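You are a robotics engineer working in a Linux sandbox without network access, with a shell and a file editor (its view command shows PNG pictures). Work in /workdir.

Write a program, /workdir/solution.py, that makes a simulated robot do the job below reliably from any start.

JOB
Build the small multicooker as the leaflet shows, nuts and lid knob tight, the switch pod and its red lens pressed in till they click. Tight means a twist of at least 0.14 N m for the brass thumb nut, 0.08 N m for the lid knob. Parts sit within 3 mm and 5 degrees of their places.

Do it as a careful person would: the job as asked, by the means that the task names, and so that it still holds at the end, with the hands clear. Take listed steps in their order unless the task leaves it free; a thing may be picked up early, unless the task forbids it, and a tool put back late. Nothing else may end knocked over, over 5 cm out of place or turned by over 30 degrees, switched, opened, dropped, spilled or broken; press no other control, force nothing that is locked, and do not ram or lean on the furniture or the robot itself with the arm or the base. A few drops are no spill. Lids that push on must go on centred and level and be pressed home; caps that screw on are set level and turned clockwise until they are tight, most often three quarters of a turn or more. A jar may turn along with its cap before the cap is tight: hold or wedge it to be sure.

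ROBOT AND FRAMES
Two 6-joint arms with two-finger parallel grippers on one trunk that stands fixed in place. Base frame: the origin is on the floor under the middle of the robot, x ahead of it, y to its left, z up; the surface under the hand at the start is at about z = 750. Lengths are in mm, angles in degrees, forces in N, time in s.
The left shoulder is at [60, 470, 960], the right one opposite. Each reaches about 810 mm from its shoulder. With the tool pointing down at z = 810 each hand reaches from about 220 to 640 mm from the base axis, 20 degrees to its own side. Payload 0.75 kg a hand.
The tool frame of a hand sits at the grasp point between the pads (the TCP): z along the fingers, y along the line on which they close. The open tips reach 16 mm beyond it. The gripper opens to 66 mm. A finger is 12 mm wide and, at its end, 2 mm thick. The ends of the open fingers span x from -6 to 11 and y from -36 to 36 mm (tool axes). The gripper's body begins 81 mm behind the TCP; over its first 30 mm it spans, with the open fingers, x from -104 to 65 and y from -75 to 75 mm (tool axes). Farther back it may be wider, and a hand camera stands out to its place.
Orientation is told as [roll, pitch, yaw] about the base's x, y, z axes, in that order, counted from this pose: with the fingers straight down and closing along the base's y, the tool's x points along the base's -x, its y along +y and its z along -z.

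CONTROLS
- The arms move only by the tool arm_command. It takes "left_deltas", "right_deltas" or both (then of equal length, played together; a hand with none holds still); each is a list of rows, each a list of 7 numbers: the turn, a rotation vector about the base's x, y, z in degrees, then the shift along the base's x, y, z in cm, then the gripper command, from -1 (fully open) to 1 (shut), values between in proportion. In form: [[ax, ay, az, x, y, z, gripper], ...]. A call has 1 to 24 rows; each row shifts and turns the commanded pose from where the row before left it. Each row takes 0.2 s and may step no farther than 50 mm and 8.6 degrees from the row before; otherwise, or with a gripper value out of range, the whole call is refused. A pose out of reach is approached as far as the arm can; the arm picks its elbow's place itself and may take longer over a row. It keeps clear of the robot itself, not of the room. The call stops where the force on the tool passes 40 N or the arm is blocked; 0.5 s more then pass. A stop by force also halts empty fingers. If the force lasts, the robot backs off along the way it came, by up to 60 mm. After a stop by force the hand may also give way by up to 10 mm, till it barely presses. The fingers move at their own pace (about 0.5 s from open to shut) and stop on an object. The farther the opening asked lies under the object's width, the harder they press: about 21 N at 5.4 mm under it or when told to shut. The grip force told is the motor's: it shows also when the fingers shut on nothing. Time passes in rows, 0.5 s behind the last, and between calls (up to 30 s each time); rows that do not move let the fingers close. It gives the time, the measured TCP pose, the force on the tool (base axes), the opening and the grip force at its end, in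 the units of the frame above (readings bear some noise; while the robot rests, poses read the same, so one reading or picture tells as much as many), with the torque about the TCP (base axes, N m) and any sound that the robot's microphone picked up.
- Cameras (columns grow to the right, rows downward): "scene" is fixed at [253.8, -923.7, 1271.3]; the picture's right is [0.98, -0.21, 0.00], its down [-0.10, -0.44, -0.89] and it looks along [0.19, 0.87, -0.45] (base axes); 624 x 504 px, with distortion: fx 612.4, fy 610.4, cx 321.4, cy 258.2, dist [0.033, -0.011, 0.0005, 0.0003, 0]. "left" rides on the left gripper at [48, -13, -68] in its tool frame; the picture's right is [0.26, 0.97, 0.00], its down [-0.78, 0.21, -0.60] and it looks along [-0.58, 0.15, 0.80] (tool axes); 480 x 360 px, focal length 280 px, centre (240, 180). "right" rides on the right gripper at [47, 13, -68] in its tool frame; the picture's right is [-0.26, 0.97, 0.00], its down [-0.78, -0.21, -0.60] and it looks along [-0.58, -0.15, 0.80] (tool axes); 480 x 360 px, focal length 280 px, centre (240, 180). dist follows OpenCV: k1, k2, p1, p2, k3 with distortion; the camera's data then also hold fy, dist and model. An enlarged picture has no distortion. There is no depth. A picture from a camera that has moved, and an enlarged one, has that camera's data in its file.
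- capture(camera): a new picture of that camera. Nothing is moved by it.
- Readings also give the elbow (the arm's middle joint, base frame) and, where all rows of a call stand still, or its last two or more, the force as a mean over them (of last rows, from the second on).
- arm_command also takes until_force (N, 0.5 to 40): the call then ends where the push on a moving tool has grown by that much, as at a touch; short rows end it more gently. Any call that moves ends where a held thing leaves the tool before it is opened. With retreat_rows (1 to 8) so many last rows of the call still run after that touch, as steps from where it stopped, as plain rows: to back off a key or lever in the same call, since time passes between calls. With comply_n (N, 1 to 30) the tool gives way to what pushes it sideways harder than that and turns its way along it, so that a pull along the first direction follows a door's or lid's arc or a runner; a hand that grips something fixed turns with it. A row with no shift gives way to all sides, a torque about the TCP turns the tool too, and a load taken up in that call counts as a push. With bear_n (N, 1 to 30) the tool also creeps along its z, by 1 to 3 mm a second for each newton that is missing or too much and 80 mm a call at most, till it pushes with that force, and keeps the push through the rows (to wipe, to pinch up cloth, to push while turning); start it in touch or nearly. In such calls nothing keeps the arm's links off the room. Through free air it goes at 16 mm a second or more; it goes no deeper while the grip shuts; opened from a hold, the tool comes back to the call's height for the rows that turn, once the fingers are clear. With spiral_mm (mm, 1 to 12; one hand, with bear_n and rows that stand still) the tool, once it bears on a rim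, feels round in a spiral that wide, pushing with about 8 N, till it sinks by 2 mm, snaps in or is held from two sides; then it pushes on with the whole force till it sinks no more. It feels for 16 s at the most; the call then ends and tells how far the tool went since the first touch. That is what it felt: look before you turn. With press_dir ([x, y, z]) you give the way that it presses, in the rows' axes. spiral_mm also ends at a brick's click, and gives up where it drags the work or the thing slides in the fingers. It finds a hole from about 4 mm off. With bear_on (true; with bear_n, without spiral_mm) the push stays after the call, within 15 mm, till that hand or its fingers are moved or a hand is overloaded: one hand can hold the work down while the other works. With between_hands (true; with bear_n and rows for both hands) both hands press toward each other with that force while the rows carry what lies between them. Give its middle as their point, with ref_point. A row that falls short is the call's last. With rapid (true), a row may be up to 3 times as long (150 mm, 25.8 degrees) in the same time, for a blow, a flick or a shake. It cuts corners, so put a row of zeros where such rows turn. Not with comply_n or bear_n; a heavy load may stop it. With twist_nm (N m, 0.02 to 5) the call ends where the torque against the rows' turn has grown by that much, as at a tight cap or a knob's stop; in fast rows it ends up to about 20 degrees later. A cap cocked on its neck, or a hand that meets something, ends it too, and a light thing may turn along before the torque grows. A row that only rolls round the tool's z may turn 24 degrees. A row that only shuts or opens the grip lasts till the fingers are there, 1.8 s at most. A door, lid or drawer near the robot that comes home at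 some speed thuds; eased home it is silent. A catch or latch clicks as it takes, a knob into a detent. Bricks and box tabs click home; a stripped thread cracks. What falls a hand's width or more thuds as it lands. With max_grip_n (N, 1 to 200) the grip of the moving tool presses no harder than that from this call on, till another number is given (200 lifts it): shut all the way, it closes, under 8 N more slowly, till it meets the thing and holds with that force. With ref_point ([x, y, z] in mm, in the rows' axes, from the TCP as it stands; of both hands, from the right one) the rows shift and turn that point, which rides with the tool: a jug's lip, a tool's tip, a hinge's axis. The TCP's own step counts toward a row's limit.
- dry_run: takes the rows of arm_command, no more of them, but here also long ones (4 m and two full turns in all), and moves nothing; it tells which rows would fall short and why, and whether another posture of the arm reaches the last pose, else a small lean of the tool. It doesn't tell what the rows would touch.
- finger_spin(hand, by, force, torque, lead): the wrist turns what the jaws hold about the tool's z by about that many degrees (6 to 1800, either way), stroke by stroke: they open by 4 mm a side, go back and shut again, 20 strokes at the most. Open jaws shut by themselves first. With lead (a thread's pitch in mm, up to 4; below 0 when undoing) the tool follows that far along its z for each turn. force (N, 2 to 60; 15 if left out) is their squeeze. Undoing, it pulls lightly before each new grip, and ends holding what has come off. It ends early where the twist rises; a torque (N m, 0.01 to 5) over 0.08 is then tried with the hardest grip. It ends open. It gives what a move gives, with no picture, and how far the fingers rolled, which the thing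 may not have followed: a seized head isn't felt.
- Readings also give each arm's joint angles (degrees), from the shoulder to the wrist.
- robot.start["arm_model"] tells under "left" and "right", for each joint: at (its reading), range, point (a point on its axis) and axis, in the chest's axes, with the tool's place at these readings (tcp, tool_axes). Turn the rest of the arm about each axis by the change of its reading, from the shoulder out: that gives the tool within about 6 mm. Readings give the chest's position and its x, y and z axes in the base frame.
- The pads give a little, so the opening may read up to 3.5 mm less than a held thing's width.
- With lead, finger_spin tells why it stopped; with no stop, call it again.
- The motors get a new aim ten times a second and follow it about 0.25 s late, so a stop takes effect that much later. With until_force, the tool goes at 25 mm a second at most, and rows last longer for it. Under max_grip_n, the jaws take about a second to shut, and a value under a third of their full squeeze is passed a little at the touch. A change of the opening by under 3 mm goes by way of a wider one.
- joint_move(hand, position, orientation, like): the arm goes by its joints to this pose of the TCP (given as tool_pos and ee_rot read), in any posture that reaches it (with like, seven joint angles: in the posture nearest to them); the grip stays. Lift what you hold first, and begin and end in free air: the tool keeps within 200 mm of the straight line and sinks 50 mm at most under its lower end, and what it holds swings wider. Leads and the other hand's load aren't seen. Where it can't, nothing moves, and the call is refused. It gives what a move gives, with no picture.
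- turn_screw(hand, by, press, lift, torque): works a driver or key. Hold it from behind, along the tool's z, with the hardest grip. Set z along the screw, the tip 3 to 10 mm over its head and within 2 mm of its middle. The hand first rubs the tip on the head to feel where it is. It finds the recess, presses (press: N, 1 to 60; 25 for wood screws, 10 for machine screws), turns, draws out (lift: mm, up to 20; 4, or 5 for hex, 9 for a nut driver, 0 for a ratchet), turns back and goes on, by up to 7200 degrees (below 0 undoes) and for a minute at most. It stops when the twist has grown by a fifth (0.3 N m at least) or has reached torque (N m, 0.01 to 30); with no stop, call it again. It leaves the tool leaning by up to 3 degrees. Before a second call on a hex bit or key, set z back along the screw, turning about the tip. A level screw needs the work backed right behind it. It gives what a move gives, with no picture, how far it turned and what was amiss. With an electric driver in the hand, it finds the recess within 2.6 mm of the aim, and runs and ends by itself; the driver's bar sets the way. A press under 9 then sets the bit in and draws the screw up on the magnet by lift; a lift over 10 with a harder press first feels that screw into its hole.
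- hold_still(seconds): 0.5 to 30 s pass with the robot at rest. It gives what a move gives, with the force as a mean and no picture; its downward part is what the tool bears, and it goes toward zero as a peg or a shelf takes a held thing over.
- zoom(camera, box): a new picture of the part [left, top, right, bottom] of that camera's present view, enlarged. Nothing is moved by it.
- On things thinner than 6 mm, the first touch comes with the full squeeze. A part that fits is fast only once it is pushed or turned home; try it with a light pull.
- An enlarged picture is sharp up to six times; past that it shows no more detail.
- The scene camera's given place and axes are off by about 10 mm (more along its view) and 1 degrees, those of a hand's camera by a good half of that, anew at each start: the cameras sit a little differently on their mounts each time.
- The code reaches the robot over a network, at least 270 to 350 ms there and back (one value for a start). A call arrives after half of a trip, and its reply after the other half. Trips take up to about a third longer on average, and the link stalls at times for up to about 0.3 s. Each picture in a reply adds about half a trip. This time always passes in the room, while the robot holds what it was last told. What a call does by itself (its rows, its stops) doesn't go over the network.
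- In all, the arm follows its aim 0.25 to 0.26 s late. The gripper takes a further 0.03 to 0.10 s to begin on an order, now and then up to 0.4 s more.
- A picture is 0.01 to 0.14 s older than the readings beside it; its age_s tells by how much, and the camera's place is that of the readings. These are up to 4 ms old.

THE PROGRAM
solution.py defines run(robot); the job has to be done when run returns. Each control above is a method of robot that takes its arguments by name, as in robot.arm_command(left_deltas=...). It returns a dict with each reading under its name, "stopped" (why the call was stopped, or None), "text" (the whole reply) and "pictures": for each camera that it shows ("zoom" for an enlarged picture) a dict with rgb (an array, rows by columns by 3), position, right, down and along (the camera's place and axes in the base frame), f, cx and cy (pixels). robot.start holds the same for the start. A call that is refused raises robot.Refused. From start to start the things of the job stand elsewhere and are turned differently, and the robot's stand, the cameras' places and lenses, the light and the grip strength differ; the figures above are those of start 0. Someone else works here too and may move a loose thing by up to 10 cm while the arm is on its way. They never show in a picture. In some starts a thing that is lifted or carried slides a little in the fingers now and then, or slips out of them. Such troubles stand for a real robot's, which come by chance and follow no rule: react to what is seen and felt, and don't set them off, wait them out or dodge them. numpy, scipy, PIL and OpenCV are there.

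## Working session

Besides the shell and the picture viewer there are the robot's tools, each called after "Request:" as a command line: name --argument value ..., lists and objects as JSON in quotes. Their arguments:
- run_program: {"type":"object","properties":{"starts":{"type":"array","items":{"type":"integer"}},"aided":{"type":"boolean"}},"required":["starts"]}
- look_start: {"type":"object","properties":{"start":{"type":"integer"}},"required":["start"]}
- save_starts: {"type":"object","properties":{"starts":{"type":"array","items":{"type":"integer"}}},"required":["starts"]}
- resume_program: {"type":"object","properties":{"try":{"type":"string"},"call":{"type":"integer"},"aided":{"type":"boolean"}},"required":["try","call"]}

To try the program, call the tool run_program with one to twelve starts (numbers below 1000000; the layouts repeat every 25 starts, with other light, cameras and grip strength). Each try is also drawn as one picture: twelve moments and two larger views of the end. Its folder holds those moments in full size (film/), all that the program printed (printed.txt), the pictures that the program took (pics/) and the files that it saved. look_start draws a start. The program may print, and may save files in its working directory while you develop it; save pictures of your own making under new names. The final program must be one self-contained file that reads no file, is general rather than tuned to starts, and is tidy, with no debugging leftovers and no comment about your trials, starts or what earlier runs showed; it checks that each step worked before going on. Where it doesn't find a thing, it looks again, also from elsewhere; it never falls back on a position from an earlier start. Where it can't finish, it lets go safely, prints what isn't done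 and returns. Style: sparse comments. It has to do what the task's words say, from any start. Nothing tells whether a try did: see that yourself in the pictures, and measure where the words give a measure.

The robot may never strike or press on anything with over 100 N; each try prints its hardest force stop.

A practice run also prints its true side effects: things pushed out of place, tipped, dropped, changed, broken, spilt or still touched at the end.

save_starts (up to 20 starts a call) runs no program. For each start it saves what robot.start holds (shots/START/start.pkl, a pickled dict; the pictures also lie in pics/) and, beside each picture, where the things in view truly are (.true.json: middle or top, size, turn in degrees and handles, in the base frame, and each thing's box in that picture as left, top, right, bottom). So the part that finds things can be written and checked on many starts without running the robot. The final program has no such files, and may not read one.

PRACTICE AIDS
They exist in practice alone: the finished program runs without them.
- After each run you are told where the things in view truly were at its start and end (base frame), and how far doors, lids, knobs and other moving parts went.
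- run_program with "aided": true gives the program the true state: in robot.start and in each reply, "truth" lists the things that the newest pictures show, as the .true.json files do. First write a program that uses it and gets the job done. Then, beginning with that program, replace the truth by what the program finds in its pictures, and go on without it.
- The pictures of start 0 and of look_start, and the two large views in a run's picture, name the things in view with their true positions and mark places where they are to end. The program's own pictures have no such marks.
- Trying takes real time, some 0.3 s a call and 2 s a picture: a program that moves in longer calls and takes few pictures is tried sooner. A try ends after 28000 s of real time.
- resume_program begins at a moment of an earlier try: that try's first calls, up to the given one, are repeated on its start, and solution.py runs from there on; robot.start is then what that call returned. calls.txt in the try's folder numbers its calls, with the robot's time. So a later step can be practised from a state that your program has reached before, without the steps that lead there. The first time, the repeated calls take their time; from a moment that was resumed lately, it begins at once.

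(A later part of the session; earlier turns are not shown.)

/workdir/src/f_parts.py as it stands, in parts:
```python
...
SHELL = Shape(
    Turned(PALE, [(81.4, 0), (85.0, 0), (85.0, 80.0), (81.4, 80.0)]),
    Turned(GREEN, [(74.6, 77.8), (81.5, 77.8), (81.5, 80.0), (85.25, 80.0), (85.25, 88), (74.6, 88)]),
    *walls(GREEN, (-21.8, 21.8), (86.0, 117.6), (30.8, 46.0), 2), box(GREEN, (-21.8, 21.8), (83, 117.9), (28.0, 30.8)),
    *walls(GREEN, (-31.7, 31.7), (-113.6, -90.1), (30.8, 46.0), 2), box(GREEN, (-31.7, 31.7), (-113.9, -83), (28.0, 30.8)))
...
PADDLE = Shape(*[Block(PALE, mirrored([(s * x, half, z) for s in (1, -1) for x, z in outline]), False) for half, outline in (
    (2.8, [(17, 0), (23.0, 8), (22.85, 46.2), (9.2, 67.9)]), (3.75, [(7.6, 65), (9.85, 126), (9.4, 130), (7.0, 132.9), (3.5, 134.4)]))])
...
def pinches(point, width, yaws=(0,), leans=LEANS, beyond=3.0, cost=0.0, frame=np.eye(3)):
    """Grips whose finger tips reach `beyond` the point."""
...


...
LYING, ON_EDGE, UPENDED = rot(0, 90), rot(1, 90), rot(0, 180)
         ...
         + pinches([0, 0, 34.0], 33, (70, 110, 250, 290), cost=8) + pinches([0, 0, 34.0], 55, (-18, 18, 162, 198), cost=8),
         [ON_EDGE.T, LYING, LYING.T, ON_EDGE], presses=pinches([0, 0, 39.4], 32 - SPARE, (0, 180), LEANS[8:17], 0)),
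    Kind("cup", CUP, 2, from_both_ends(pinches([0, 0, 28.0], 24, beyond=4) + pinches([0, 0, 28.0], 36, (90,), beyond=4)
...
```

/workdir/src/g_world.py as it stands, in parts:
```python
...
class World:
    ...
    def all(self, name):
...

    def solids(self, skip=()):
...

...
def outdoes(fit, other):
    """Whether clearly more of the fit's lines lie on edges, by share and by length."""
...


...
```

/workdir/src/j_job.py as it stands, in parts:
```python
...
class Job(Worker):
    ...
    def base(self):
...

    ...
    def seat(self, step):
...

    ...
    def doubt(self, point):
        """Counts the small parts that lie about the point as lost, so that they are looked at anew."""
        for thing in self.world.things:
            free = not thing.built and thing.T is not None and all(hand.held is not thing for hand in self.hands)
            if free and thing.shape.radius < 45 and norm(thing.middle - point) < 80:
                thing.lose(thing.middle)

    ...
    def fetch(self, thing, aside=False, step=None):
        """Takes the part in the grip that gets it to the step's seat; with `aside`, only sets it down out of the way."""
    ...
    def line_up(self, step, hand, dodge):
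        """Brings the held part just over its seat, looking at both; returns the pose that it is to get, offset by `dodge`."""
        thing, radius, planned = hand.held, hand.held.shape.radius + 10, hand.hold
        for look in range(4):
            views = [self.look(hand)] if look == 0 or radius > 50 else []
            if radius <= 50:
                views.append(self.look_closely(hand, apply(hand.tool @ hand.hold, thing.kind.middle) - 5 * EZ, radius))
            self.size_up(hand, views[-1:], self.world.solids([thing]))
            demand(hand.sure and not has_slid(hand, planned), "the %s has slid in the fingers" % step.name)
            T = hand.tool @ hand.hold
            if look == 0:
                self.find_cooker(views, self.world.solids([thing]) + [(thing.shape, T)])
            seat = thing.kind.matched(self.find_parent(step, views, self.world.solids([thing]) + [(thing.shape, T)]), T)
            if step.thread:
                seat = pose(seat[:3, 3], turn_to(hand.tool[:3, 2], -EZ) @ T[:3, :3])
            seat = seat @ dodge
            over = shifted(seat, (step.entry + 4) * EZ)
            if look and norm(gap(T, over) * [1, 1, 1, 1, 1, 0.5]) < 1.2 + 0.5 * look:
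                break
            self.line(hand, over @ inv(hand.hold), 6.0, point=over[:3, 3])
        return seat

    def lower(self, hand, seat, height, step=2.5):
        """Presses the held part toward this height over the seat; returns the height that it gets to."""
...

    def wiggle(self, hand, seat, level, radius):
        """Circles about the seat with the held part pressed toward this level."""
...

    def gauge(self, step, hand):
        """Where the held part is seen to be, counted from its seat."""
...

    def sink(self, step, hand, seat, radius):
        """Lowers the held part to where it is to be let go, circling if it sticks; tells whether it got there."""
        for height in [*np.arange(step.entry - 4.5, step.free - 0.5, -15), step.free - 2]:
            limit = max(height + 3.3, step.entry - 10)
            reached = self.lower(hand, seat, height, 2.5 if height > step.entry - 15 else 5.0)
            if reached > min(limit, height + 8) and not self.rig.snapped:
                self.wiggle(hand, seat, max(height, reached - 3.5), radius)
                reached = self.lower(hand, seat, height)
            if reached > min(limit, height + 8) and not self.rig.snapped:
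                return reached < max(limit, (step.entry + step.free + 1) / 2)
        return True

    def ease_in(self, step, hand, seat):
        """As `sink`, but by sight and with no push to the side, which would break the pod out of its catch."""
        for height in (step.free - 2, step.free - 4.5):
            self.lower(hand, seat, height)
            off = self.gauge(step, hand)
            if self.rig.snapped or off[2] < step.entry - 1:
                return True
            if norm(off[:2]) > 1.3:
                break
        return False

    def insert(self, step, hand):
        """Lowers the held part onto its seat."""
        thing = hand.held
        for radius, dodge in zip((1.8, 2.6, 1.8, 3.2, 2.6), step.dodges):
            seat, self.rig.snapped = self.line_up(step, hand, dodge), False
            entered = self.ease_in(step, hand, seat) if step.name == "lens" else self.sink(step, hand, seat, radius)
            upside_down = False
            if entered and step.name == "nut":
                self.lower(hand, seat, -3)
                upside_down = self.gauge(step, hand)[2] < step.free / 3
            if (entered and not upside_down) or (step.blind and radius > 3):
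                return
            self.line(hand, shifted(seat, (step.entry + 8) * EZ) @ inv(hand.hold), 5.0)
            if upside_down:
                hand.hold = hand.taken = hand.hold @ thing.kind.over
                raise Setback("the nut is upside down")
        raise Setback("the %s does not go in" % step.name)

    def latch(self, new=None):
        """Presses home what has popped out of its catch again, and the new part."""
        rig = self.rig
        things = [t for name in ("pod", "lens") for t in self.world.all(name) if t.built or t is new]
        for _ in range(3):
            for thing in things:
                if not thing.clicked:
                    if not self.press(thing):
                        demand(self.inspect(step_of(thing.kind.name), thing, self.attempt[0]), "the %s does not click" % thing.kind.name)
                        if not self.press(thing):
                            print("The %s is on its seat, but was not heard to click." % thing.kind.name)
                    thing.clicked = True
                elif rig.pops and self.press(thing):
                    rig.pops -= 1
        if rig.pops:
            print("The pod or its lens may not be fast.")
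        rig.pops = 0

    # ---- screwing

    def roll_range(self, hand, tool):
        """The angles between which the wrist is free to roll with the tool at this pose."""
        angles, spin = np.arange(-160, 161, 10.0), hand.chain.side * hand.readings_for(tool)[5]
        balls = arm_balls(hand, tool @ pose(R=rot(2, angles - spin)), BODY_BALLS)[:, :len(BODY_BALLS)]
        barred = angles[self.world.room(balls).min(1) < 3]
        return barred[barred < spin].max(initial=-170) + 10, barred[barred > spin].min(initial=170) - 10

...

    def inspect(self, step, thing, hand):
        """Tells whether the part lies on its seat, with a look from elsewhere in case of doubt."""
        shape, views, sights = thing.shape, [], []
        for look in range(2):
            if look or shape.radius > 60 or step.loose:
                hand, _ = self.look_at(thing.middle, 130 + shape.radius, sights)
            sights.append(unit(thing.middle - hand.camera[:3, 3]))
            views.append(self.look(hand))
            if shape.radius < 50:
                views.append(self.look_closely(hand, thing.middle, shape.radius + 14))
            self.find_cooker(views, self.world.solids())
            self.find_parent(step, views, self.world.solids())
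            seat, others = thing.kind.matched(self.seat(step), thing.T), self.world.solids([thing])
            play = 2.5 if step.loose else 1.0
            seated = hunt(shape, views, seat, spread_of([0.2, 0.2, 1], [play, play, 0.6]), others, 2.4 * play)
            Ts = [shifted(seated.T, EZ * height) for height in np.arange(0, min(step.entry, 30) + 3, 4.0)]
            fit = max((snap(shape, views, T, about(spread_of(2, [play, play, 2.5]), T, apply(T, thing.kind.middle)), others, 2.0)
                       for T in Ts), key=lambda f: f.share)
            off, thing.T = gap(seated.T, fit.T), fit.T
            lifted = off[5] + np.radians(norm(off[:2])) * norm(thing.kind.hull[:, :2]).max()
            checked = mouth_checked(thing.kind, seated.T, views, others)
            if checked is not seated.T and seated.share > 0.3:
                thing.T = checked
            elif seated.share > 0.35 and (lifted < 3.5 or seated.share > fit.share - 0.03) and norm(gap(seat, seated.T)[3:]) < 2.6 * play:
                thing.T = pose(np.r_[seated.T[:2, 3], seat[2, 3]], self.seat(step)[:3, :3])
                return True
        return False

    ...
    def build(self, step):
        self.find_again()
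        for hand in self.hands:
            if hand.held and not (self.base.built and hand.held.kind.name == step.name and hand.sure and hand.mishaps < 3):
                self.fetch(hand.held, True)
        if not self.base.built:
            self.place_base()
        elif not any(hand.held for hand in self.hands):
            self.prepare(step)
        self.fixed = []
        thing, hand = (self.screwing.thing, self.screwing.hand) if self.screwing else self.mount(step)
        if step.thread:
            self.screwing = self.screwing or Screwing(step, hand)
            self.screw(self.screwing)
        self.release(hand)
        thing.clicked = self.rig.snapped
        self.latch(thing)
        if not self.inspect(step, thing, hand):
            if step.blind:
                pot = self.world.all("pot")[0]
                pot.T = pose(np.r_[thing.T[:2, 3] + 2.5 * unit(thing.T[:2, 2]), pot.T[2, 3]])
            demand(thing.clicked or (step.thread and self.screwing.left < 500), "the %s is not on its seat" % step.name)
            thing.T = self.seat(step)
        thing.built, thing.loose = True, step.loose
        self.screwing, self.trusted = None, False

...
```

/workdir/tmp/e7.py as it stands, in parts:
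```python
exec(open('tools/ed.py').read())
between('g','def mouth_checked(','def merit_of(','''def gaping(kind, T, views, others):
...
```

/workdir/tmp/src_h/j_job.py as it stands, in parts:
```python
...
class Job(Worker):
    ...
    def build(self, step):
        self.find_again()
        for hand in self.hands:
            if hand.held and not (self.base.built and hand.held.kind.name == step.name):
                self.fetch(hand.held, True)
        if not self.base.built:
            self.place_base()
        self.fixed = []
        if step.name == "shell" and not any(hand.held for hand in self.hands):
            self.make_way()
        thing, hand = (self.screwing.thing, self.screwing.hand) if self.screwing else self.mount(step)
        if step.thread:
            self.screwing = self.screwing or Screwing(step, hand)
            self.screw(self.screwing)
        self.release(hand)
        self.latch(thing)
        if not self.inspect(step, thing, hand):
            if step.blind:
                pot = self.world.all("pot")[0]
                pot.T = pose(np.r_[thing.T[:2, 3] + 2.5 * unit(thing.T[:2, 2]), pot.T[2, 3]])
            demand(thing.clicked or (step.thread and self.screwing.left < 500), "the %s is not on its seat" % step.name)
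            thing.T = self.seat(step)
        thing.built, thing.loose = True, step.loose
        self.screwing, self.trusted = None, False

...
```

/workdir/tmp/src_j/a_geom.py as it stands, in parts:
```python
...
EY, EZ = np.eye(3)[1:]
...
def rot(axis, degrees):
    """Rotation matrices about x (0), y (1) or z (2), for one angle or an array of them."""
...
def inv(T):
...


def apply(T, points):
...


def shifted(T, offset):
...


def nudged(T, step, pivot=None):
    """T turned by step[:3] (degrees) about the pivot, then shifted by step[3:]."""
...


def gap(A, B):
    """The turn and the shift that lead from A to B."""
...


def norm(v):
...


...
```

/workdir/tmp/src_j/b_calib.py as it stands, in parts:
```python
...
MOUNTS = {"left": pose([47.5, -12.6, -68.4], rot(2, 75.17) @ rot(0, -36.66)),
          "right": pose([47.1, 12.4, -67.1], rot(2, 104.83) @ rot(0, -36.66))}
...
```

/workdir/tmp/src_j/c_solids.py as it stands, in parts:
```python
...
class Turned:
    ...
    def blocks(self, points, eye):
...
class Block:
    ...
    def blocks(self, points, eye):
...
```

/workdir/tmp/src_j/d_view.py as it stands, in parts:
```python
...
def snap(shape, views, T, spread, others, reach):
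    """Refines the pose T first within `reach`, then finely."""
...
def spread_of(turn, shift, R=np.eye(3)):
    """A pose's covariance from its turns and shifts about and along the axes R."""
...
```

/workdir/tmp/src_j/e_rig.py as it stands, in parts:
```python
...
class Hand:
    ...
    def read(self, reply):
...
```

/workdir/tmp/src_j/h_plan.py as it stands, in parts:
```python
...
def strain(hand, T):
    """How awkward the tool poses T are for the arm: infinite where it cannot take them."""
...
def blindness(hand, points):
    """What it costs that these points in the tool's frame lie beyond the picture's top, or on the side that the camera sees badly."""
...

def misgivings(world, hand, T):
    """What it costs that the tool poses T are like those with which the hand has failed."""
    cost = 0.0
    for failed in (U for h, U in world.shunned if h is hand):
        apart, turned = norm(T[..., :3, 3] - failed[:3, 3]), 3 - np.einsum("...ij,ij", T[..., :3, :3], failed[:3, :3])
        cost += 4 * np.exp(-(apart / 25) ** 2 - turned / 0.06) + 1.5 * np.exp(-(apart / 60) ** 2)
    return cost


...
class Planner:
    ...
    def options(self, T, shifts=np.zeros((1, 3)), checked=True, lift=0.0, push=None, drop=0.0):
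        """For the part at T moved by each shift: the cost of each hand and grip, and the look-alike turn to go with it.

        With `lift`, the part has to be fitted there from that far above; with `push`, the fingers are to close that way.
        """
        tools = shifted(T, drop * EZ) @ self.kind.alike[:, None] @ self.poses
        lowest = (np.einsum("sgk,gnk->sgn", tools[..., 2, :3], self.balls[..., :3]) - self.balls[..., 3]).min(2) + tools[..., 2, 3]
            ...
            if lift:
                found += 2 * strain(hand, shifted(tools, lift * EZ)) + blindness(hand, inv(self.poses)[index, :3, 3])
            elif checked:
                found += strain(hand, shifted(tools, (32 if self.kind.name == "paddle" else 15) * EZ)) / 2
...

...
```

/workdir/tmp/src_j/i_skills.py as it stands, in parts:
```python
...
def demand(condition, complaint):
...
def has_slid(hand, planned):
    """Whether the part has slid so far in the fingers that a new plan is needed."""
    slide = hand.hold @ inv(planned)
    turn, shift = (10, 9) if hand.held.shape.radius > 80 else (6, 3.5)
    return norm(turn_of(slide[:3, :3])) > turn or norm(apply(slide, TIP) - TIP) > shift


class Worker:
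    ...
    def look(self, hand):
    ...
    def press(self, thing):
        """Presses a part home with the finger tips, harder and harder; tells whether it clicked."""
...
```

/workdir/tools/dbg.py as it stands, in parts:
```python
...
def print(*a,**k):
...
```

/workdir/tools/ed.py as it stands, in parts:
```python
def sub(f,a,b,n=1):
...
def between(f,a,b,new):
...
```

```bash
cd /workdir; for d in runs/050_start* runs/051_start*; do awk -v d=${d##*start} '/=====/{s=$3} /gauge/ && s=="nut"{printf "%s:%s %s%s,%s,%s%s | ", d,$1,$3,$4,$5,$6,$7}' $d/trace.txt; done; echo; for d in runs/050_start* runs/051_start*; do awk -v d=${d##*start} '/=====/{s=$3} s=="pod" && /lined up/{p=1; printf "\n%s ",d} s=="pod" && p && /lined up|touch|wiggle|PRESSED|inspect|snap/{sub(/ F .*/,""); $1=""; printf "%s;", $0} /built pod/{p=0}' $d/trace.txt | cut -c1-420; done; python tools/show2.py 051_start133:695 705 706 721 724 744 051_start139:656r 658r 659r
```

```text
101:265 [-0.4-0.3,6.,] | 101:366 [1.30.3,6.8], | 103:170 [0.10.1,5.,] | 103:290 [-0.20.2,0.3], | 103:351 [1.40.4,8.,] | 103:460 [1.3,-0.5,7.2] | 104:206 [0.10.4,5.4], | 104:305 [0.7,-0.,5.9] | 104:384 [0.9,-0.3,5.5] | 105:289 [0.,-0.1,5.] | 106:179 [0.3,-0.3,5.2] | 106:269 [0.60.7,6.7], | 106:380 [0.10.4,7.8], | 108:258 [-0.3-0.8,5.7], | 108:341 [0.60.1,5.3], | 108:441 [0.6,-0.1,6.5] | 109:255 [0.7,-0.2,4.6] | 109:343 [0.1,-0.3,5.1] | 109:438 [0.70.3,7.8], | 110:224 [-0.50.6,5.3], | 110:316 [-0.6-0.5,7.1], | 110:421 [0.6,-0.1,6.] | 120:182 [0.20.,5.1], | 120:268 [0.80.2,6.,] | 120:349 [1.3,-0.,6.4] | 24:163 [0.1,-0.4,5.2] | 24:260 [-0.9-0.4,5.4], | 24:340 [0.,-0.1,6.3] | 126:327 [0.40.1,7.1], | 126:421 [-0.2-0.5,5.6], | 126:540 [0.4,-0.1,6.] | 130:314 [0.1,-0.2,5.3] | 130:456 [-0.70.4,7.3], | 130:615 [0.20.7,6.6], | 132:273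 [0.1,-0.7,5.5] | 132:410 [-1.40.,0.8], | 132:473 [-0.-0.1,5.4], | 132:620 [0.4,-0.3,-0.4] | 132:674 [-0.0.5,4.4], | 133:301 [1.4,-0.3,5.3] | 133:403 [0.6,-0.6,4.7] | 133:504 [0.50.4,5.6], | 134:306 [0.4,-1.2,4.6] | 134:402 [0.4,-0.5,6.] | 134:492 [-0.42.8,6.9], | 136:279 [0.1,-0.6,5.5] | 136:378 [0.40.2,7.3], | 136:473 [0.5,-0.2,6.2] | 137:284 [0.30.2,6.7], | 137:376 [0.50.7,5.7], | 137:463 [-0.11.1,8.2], | 139:210 [-0.2-0.1,6.,] | 139:392 [-0.3-0.2,6.5], | 139:488 [0.6,-0.1,4.7] | 141:340 [0.20.2,5.9], | 141:440 [-0.50.8,7.2], | 143:532 [-0.51.7,0.8], | 143:594 [-0.7-0.1,6.8], | 143:685 [-0.90.6,8.3], | 143:775 [0.10.2,7.,] | 145:187 [-0.2-0.2,5.4], | 145:283 [0.,-0.3,6.3] | 145:375 [-0.40.1,6.2], | 149:159 [0.1,-0.3,5.6] | 149:247 [2.30.8,8.2], | 

103  lined up [-0.3 -0.3 0.1 -0.2 1.1 12. ]; touch [-0.6 -0.3 0. 0.2 -1.6 3.6]; wiggle 1.8 5.057913274316434 [-0.4 -0.3 -0.3 2.3 -0.2 5.2]; touch [-0.5 -0.4 -0.2 2. 0.1 0.7]; touch [-0.4 -0.3 -0.1 2.2 -0.4 1. ]; touch [-0.2 0.1 -0.1 0.7 -0.6 0.4]; SOUND 'snap'; touch [-0.2 0.2 -0.2 0. -0.2 -0.3]; touch [-0.3 -0.1 -0.2 -0.8 0.5 -0.3]; PRESSED pod True; inspect True 0.59 [-0.3 -0.1 -1.8 1.9 -0.7 -0.3] [0.3 0.1 1.8 0. 0

104  lined up [-0.2 -0.4 0.1 0.2 -0.3 13.1]; touch [ 0.2 0. 0.1 -0.2 -0.1 -0.1]; touch [ 0.3 -0.1 -0.1 0.6 0. 0.3]; touch [ 0.5 -0.2 0.1 0.7 1.9 2.1]; SOUND 'snap'; touch [-0.1 0. 0.1 -0.1 0. 0.1]; touch [ 0.5 -0. 0.3 0.7 1. 2.1]; PRESSED pod True; inspect True 0.65 [ 0. 0.2 -0.2 -0.2 0.2 -0.8] [-0. -0.2 0.2 0. 0. 0.8];

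106  lined up [-0.1 0.1 0.2 0.1 -0.6 11.1]; touch [ 0.2 0. 0.2 0.5 -0.3 -0.5]; touch [ 0.2 0.1 -0. 0.8 0.2 -0.1]; touch [ 0.5 -0.4 -0.2 2.3 1.2 2.2]; SOUND 'snap'; touch [ 0.2 0.3 -0.1 -0. 0.7 0.4]; touch [ 0.3 -0.1 -0.4 1.6 0.8 3. ]; PRESSED pod True; inspect True 0.61 [ 0.3 0. -0.5 -0. 0.2 -0.6] [-0.3 -0. 0.5 0. 0. 0.6];

110  lined up [-0.1 -0. -0. -0.1 1.6 13. ]; touch [-0.2 -0.4 -0. 1.1 -0.4 1.6]; touch [ 0.1 -0.1 -0.1 0.7 -0.8 -0.3]; touch [-0.2 -0.1 0.1 1.7 -0.1 2. ]; touch [-0.1 0.2 0. -0.5 0.9 0.9]; SOUND 'snap'; touch [-0.1 -0.1 0. -0.5 0.4 1.5]; PRESSED pod True; inspect True 0.58 [-0.1 0.1 0.3 0.2 -0.2 -0.6] [ 0.1 -0.1 -0.3 0. 0. 0.6];

120  lined up [-0.5 -0.2 0.1 0.9 -1. 12.4]; touch [ 0.1 -0.5 0.1 -0.3 -0.2 1.3]; touch [-0. -0.2 0.1 0.2 0. 0.9]; touch [ 0.3 0.2 -0.1 0.5 0.9 5. ]; SOUND 'snap'; touch [-0.5 -0.2 -0.1 -0.1 -1.5 1.7]; touch [ 0.4 0. -0.2 -0.2 0.7 -3.5]; PRESSED pod True; inspect True 0.67 [ 0.5 0.2 -0. -0.4 0.4 -0.2] [-0.5 -0.2 0. 0. 0. 0.2];

24  lined up [-0.2 -0.1 0.1 0. -0.8 14.6]; touch [-0. -0.1 0.2 -0.2 -0.7 0.9]; touch [-0. -0.1 0.1 -0.3 -0.6 1.6]; touch [-0. -0.2 -0.3 1.6 -1.9 1.9]; touch [-0.1 -0. 0.2 -0.2 0.2 0.8]; SOUND 'snap'; touch [ 0.1 0.1 -0.3 -0.2 -2.1 0.5]; PRESSED pod True; inspect True 0.65 [ 0.4 0.1 0.4 0.2 0.3 -0.5] [-0.4 -0.1 -0.4 0. 0. 0.5];

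126  lined up [ 0. 0.3 0.3 0.8 0.8 12.5]; touch [-0.3 -0.1 0.3 0.9 -0.3 -0.3]; touch [-0. -0.3 0. 0.9 -0.4 1.2]; touch [ 0.3 -0.2 -0.1 0.2 0.3 0.8]; SOUND 'snap'; touch [-0.2 -0.3 -0.6 1.2 -1.1 -0.4]; touch [ 0. -0.2 -0.1 0.4 1.1 0.7]; PRESSED pod True; inspect True 0.60 [-0.2 0. 1.2 0.5 -1.3 -0.5] [ 0.2 -0. -1.2 0. 0. 0.5];

130  lined up [-0. -0.4 0.4 0.1 0.4 13.8]; touch [ 0.3 -0.6 -0.2 2.4 0.9 8.6]; wiggle 1.8 10.107190935107951 [ 0.1 -0.2 -0.2 3.7 1.2 13.7]; touch [ 0.5 -0.3 -0.1 3.3 0.8 8.4];
130  lined up [-0.2 0.3 -0.7 0.7 -0.3 13.8]; touch [ 0.2 -0.4 -0.1 0.9 -0.5 8.4]; wiggle 2.6 9.978927334184618 [-0. -0.4 -0.3 3.9 -0.5 13.7]; touch [ 0.7 -0.7 -0. 3. -0.4 8. ];
130  lined up [ 1. -0.4 0.5 0.2 1.3 14. ]; touch [ 0.4 -0.5 -0.1 0.7 0.6 8.9]; wiggle 1.8 10.423216757314776 [ 0.1 -0.4 -0.5 4.8 1.1 14.5]; touch [ 0.6 -0.6 -0.6 3. 0.1 9. ];
130  lined up [ 0.2 0.3 0.2 -0.4 1. 15.7]; touch [ 0.5 -0.2 -0.1 -1.3 2.5 10.4]; wiggle 3.2 11.918833414271603 [-0.1 -0.2 -0.6 4.5 1. 11. ]; touch [ 0.4 -0.5 -0.1 3.8 -0.1 3.9]; touch [-0.5 0.2 -0.2 -1. -2.2 -6. ]; touch [ 1. -0.4 0.3 0.8 3.8 13.2]; touch [-0.9 0.1 0.2 -1. -1.9 -4.5]; touch [ 0.1 -0.5 0.2 0.5 2.2 3. ]; touch [-0.3 0. -0.2 -2.1 1.3 -0.6];
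130  lined up [-0.1 0.6 0.5 0.5 0.7 13.4]; touch [-0.1 -0.1 0.2 -1. -0.2 1.9]; touch [-0.3 -0.2 -0. -0.7 -0.8 4.9]; wiggle 1.8 3.3603027334921762 [-0.3 -0.3 0.3 1.3 1.2 3.3]; touch [-0. -0.2 -0. 0.9 1.3 -0.4]; touch [-0.1 0.4 0.1 -2.1 0.1 -1.7]; touch [-0.1 -0.3 0. 0.3 -0.4 1.5]; SOUND 'snap'; touch [-0.3 -0.1 0.2 1.6 -0.1 0.9]; PRESSED pod True; inspect True 0.53 [-0.2 -0. -0.9 0.2 -0.2 -0.3] [0.2 0. 0.9 0. 0. 0.3];

132  lined up [-0.1 0.4 -0.4 -0.3 0.7 12.9]; touch [-0.1 0.1 -0.1 0.8 -0. 0.2]; touch [-0. 0.2 -0.1 0.7 -0.2 -0.4]; touch [ 0.1 0.1 -0.1 1.6 1.6 0.1]; touch [ 0. 0.2 -0.1 -0.4 -0.7 1.1]; SOUND 'snap'; touch [ 0. 0.1 -0.1 -0.6 -0.7 0.9]; PRESSED pod True; inspect True 0.67 [ 0.1 0.2 0.3 -0. 0.2 -0.7] [-0.1 -0.2 -0.3 0. 0. 0.7];

133  lined up [-0.3 -0.5 0.2 1.1 0.4 13.6]; touch [ 0.3 -0.3 0.2 0.7 2.4 1.4]; touch [ 0.4 -0.7 0.1 2.5 2.4 3.9]; wiggle 1.8 2.3951323454829208 [ 0.7 -0.5 -0.1 3.8 4.4 5.9]; touch [ 0.8 -0.4 0. 2.9 3.5 3.9]; touch [ 0.4 -0.1 0.3 1.9 1.9 0.4]; touch [ 0.7 -0.1 -0.2 0.3 2.8 5.2]; touch [ 0. 0.2 0.1 1.3 -1.5 -1.1]; PRESSED pod False; inspect True 0.35 [ 0.3 0.2 -4.4 0.3 0. 1.1] [-0.3 -0.2 4.4 0. 0. -1.1]; touch [ 0.6 -0

134  lined up [ 0.1 -0.2 0.1 0.7 0.7 14.7]; touch [ 0.4 -0.2 0. -0.2 0.7 2.8]; touch [ 0.4 -0.2 0. -0.1 0.8 5.6]; wiggle 1.8 4.0575286290493295 [-0.1 0.2 -0.4 1.1 0. 4.4]; touch [-0. 0.1 -0.1 0.9 0.3 1.7]; touch [ 0.3 -0. 0.2 -0.2 2.3 3. ]; SOUND 'snap'; touch [ 0.5 0.2 -0. 0.1 0.9 0.5]; touch [-0.4 0.3 0.1 1. -0.7 -1.1]; PRESSED pod True; inspect True 0.66 [ 0.2 -0.3 0.6 0.1 0.5 -1.2] [-0.2 0.3 -0.6 0. 0. 1.2];

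136  lined up [ 0.3 0. 0. 1. -0.2 13. ]; touch [ 0. -0.2 0.1 -0.7 -0.2 -1.8]; touch [-0.1 -0. 0.1 -0.4 0.5 -1.2]; touch [ 0.2 -0.1 0.2 1.1 1. 0.1]; SOUND 'snap'; touch [ 0.2 -0.2 -0.3 1.4 1. 0.4]; touch [ 0.2 -0.3 -0.1 2.7 0.3 1.1]; PRESSED pod True; inspect True 0.65 [ 0.3 0.2 -0.3 -0. 0.2 -0.6] [-0.3 -0.2 0.3 0. 0. 0.6];

137  lined up [ 0.2 0.1 -0.4 -0.2 -0.2 12.8]; touch [ 0.1 -0. -0. 0.3 -0.7 -0.1]; touch [ 0. 0.1 -0. 0.3 -0.4 -0. ]; touch [ 0.1 0.2 -0.1 0.7 -0.7 -0.5]; touch [0.1 0.1 0.1 0.2 0.8 0.7]; SOUND 'snap'; touch [ 0.1 0.1 -0.2 0.2 -0.5 -0.4]; PRESSED pod True; inspect True 0.68 [ 0.4 0.4 -0.7 0.3 0.2 -0.2] [-0.4 -0.4 0.7 0. 0. 0.2];

141  lined up [ 0.2 0. -0.8 -0.6 0.1 13.6]; touch [ 0.1 -0.1 0.2 0.3 0.3 -0.5]; touch [-0.1 -0.2 -0.4 0.8 -0.4 -0.8]; touch [ 0.2 -0.1 -0.2 0.8 1.5 -0.2]; SOUND 'snap'; touch [0.1 0.1 0. 0.4 0.8 0.1]; touch [-0.1 0.2 -0.1 0.8 -0.1 -0.5]; PRESSED pod True; inspect True 0.56 [ 0.2 -0.2 0.5 0.4 0.2 -0.3] [-0.2 0.2 -0.5 0. 0. 0.3];

143  lined up [-1. 0.6 0.7 0.3 -0.5 12.8]; touch [-0.2 0.3 0.1 -0. -0.1 -0.8]; touch [ 0.1 0.2 0.1 -0.3 0.3 0.7]; touch [-0.2 -0. 0.1 1.1 0.3 -0.7]; touch [ 0.1 -0.2 -0.1 0.4 0.2 0.2]; SOUND 'snap'; touch [-0.2 0. 0.1 0.8 0.2 0.7]; PRESSED pod True; inspect True 0.62 [-0.3 -0.2 -0.1 -0.4 -0.1 -0.4] [0.3 0.2 0.1 0. 0. 0.4];

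145  lined up [ 0.4 0.1 -0.1 -0.2 1.1 15. ]; touch [ 0. 0.1 0.1 0. -0.2 -0.9]; touch [-0. 0.1 0.1 0.3 -0.1 -1.2]; touch [ 0.2 -0.2 -0.1 1. 0.5 0.5]; touch [ 0. -0. -0.1 0.2 0.1 1.4]; SOUND 'snap'; touch [ 0.2 -0.1 -0. 0.9 2.6 2.5]; PRESSED pod True; inspect True 0.65 [ 0.4 0.1 0.2 -0. 0.3 -0.7] [-0.4 -0.1 -0.2 0. 0. 0.7];
```

View /workdir/tmp/m.png

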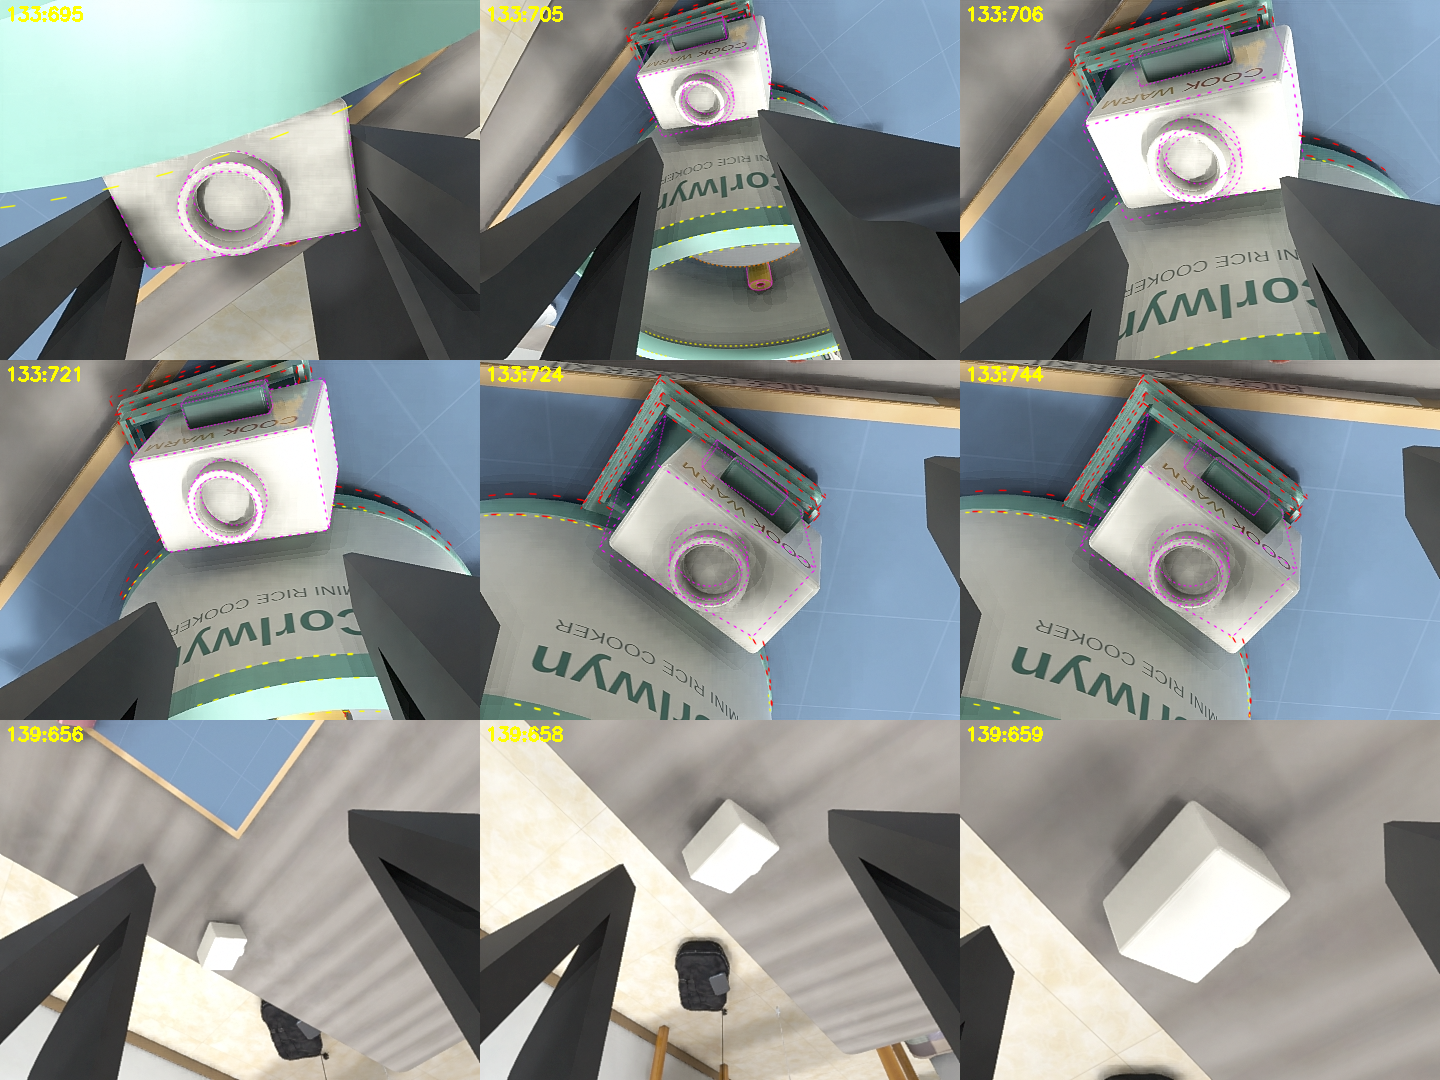

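```bash
cd /workdir && cp -r src tmp/src_k && grep -n "def blocks" -A22 src/c_solids.py | head -90; for d in runs/050_start* runs/051_start*; do awk '/=====/{s=$3} /inspect/ && s=="lens"{printf "%s:%s ", $3,$4}' $d/trace.txt; done; echo; cat > tmp/e8.py <<'E'
exec(open('tools/ed.py').read())
sub('f',"[ON_EDGE.T, LYING, LYING.T, ON_EDGE], presses=pinches(","[ON_EDGE.T, LYING, LYING.T, ON_EDGE, rot(1, -68), rot(1, -112)],\n         presses=pinches(")
sub('h','''def misgivings(''','''def behind_shell(world, hand, T, point):
    """Whether the built shell hides the point from the camera with the tool at the poses T."""
    shell, cameras = world.all("shell")[0], (T @ MOUNTS[hand.name])[:, :3, 3]
    return shell.built and SHELL.blocks(apply(inv(shell.T), cameras), apply(inv(shell.T), point))


def misgivings(''')
sub('h','''                found += 2 * strain(hand, shifted(tools, lift * EZ)) + blindness(hand, inv(self.poses)[index, :3, 3])
''','''                raised = shifted(tools, lift * EZ)
                found += 2 * strain(hand, raised) + 12 * behind_shell(self.world, hand, raised, T[:3, 3] + (lift - 8) * EZ)
                found += blindness(hand, inv(self.poses)[index, :3, 3]) * (4 if self.kind.name == "paddle" else 1)
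''')
sub('i',"turn, shift = (10, 9) if hand.held.shape.radius > 80 else (6, 3.5)",
 'turn, shift = (14, 6) if hand.held.shape is PADDLE else (10, 9) if hand.held.shape.radius > 80 else (6, 3.5)')
sub('j',"if free and thing.shape.radius < 45 and norm(thing.middle - point) < 80:","if free and (thing.shape.radius < 45 or thing.shape is PADDLE) and norm(thing.middle - point) < 80:")
sub('j','''demand(hand.sure and not has_slid(hand, planned), "the''','''demand(hand.sure and (hand.mishaps > 2 or not has_slid(hand, planned)), "the''')
sub('j','''            if hand.held and not (self.base.built and hand.held.kind.name == step.name and hand.sure and hand.mishaps < 3):
                self.fetch(hand.held, True)
''','''            if hand.held and not (self.base.built and hand.held.kind.name == step.name):
                self.fetch(hand.held, True)
            elif hand.held and (hand.mishaps > 2 or not hand.sure):
                with contextlib.suppress(Impasse):
                    self.fetch(hand.held, True)
''')
between('j','    def sink(','    def ease_in(','''    def rocks(self, hand):
        """Whether the held part is seen to bear on the holder, and so to lever the shell off its seat."""
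        shell, views = self.world.all("shell")[0], [self.look(hand)]
        others = self.world.solids([shell, hand.held]) + [(hand.held.shape, hand.tool @ hand.hold)]
        Ts = [nudged(shell.T, np.r_[tilt * shell.T[:3, 0], 0, 0, 0], apply(shell.T, -85 * EY)) for tilt in (0, 3, 5, 7, 9, 11, 13)]
        seated, *tilted = (snap(SHELL, views, T, spread_of(0.4, 0.7), others, 1.5) for T in Ts)
        return any(outdoes(fit, seated) for fit in tilted)

    def sink(self, step, hand, seat, radius):
        """Lowers the held part to where it is to be let go, circling if it sticks; tells whether it got there."""
        checks = [step.entry - 4.5, step.entry - 8.5] * (step.name == "paddle")
        for height in sorted({*np.arange(step.entry - 4.5, step.free - 0.5, -15), *checks, step.free - 2}, reverse=True):
            limit = max(height + 3.3, step.entry - 10)
            reached = self.lower(hand, seat, height, 2.5 if height > step.entry - 15 else 5.0)
            if height in checks and self.rocks(hand):
                return False
            if reached > min(limit, height + 8) and not self.rig.snapped:
                self.wiggle(hand, seat, max(height, reached - 3.5), radius)
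                reached = self.lower(hand, seat, height)
            if reached > min(limit, height + 8) and not self.rig.snapped:
                astray = norm(gap(seat, hand.tool @ hand.hold)[3:5]) > 3.3 and not step.loose
                return reached < max(limit, (step.entry + step.free + 1) / 2) and not astray
        return True

''')
sub('j','''                upside_down = self.gauge(step, hand)[2] < step.free / 3
''','''                off = self.gauge(step, hand)
                upside_down, entered = off[2] < step.free / 3, off[2] < step.free + 0.5 or norm(off[:2]) < 1.9
''')
between('j','    def latch(','    # ---- screwing','''    def latch(self, step, new):
        """Presses home the new part if it has a catch, and what has popped out of its catch again."""
        if new.kind.presses and not new.clicked:
            new.clicked = self.press(new)
        if new.kind.presses and not new.clicked:
            demand(self.inspect(step, new, self.attempt[0], 0.46), "the %s does not click" % step.name)
            new.clicked = self.press(new)
            if not new.clicked:
                print("The %s is on its seat, but was not heard to click." % step.name)
        for thing in [t for name in ("pod", "lens") for t in self.world.all(name) if t.built or t is new] * 3:
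            if self.rig.pops and self.press(thing):
                self.rig.pops -= 1
        if self.rig.pops:
            print("The pod or its lens may not be fast.")
        self.rig.pops = 0

''')
sub('j',"self.latch(thing)","self.latch(step, thing)")
sub('j',"def inspect(self, step, thing, hand):","def inspect(self, step, thing, hand, least=0.35):")
sub('j',"elif seated.share > 0.35 and (lifted","elif seated.share > least and (lifted")
E
python tmp/e8.py; grep -n "latch" src/*.py tools/*.py tmp/t11.py; cat tools/dev.py | head -50
```

```text
67:    def blocks(self, points, eye):
68-        p, d = (points - self.at)[:, None], (eye - points)[:, None]
69-        (r0, z0), (dr, dz) = self.start[self.faces].T, self.run[self.faces].T
70-        dz = np.where(np.abs(dz) < 0.01, 0.01, dz)
71-        u, v = r0 + (p[..., 2] - z0) * dr / dz, d[..., 2] * dr / dz
72-        a = np.sum(d[..., :2] ** 2, -1) - v * v
73-        b = np.sum(d[..., :2] * p[..., :2], -1) - u * v
74-        square = b * b - a * (np.sum(p[..., :2] ** 2, -1) - u * u)
75-        t = (-b + np.array([1, -1])[:, None, None] * np.sqrt(np.abs(square))) / (a + 1e-12)
76-        share = (p[..., 2] + t * d[..., 2] - z0) / dz
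77-        return np.any((square > 0) & (t > 0) & (t < 1) & (share >= 0) & (share <= 1), axis=(0, 2))
78-
79-    def distance(self, points):
80-        p = points - self.at
81-        r, z = norm(p[:, :2])[:, None] - self.start[:, 0], p[:, 2:] - self.start[:, 1]
82-        dr, dz = self.run.T
83-        t = np.clip((r * dr + z * dz) / (dr * dr + dz * dz + 1e-9), 0, 1)
84-        nearest = np.sqrt(((r - t * dr) ** 2 + (z - t * dz) ** 2)[:, self.faces].min(1))
85-        crossings = ((z < 0) != (z < dz)) & (r < dr * z / np.where(dz == 0, 1, dz))
86-        return np.where(crossings.sum(1) % 2, -nearest, nearest)
87-
88-
89-class Block:
--
120:    def blocks(self, points, eye):
121-        height = points @ self.planes[:, :3].T + self.planes[:, 3]
122-        rate = (eye - points) @ self.planes[:, :3].T + 1e-12
123-        t = -height / rate
124-        return np.where(rate < 0, t, 0).max(1).clip(0) < np.where(rate > 0, t, 1).min(1).clip(None, 1)
125-
126-    def distance(self, points):
127-        outside = norm(np.maximum(np.maximum(self.low - points, points - self.high), 0))
128-        height = (points @ self.planes[:, :3].T + self.planes[:, 3]).max(1)
129-        return np.where(outside > 0, np.maximum(outside, height), height)
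130-
131-
132-def box(colour, xs, ys, zs, turn=0.0, creases=True):
133-    return Block(colour, np.array(list(itertools.product(xs, ys, zs))) @ rot(2, turn).T, creases)
134-
135-
136-def walls(colour, xs, ys, zs, thickness):
137-    """The four walls of an open box with these outer measures."""
138-    inner = (ys[0] + thickness, ys[1] - thickness)
139-    return [box(colour, (xs[0], xs[0] + thickness), ys, zs), box(colour, (xs[1] - thickness, xs[1]), ys, zs),
140-            box(colour, xs, (ys[0], inner[0]), zs), box(colour, xs, (inner[1], ys[1]), zs)]
141-
142-
--
170:    def blocks(self, points, eye):
171-        """Which of the points this shape hides from the eye."""
172-        hidden, sight = np.zeros(len(points), bool), unit(points - eye)
173-        for piece in self.pieces:
174-            along = sight @ (piece.centre - eye)
175-            near = np.nonzero(~hidden & (np.sum((piece.centre - eye) ** 2) - along ** 2 < piece.radius ** 2))[0]
176-            if len(near):
177-                hidden[near] = piece.blocks(points[near], eye)
178-        return hidden
179-
180-    def lines(self, eye, up, most, framed):
181-        """The edges and limbs that show from the eye, of those that are `framed`.
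182-
183-        Each has a point, its run, a point just off the surface and, for a crease, the way in which
184-        it gets brighter: faces that look upward are the lighter ones.
185-        """
186-        e = self.edges
187-        facing = [np.sum((eye - e[:, :3]) * e[:, k:k + 3], 1) > 0 for k in (6, 9)]
188-        apart = e[:, 6:9] - e[:, 9:12]
189-        lighter = apart * (e[:, 13] * (apart @ up) * facing[0] * facing[1])[:, None]
190-        found = np.c_[e[:, :6], unit(e[:, 6:9] + e[:, 9:12]), lighter][(facing[0] != facing[1]) | (facing[0] & (e[:, 12] > 0))]
191-        found = np.vstack([found] + [np.c_[limbs, 0 * limbs[:, :3]] for p in self.pieces for limbs in [p.limbs(eye)]])
192-        found = found[framed(found[:, :3])]
True:0.80 True:0.93 True:0.81 True:0.85 True:0.83 True:0.84 True:0.80 True:0.81 False:0.44 True:0.82 True:0.88 True:0.80 True:0.78 True:0.80 True:0.80 
src/j_job.py:382:    def latch(self, step, new):
src/j_job.py:569:        self.latch(step, thing)
import sys,pickle,json,glob,os
sys.path.insert(0,'/workdir/tools')
for _f in sorted(glob.glob('/workdir/src/*.py')): exec(compile(open(_f).read(),_f,'exec'))
np.set_printoptions(suppress=True,precision=2,linewidth=200)
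from mont import mont
from tr import truth
CH={'left':Chain(-1,[60,470,960]),'right':Chain(1,[60,-470,960])}
def picq(h,p): return CH[h].inverse(pose(p['position'],Rotation.from_matrix(np.array([p['right'],p['down'],p['along']]).T).as_matrix())@inv(MOUNTS[h]))
exec(open('/workdir/tools/draw.py').read())
exec(open('/workdir/tools/tune.py').read())
exec(open('/workdir/tools/plot.py').read())
exec(open('/workdir/tools/sv.py').read())
exec(open('/workdir/tools/lg.py').read())
```

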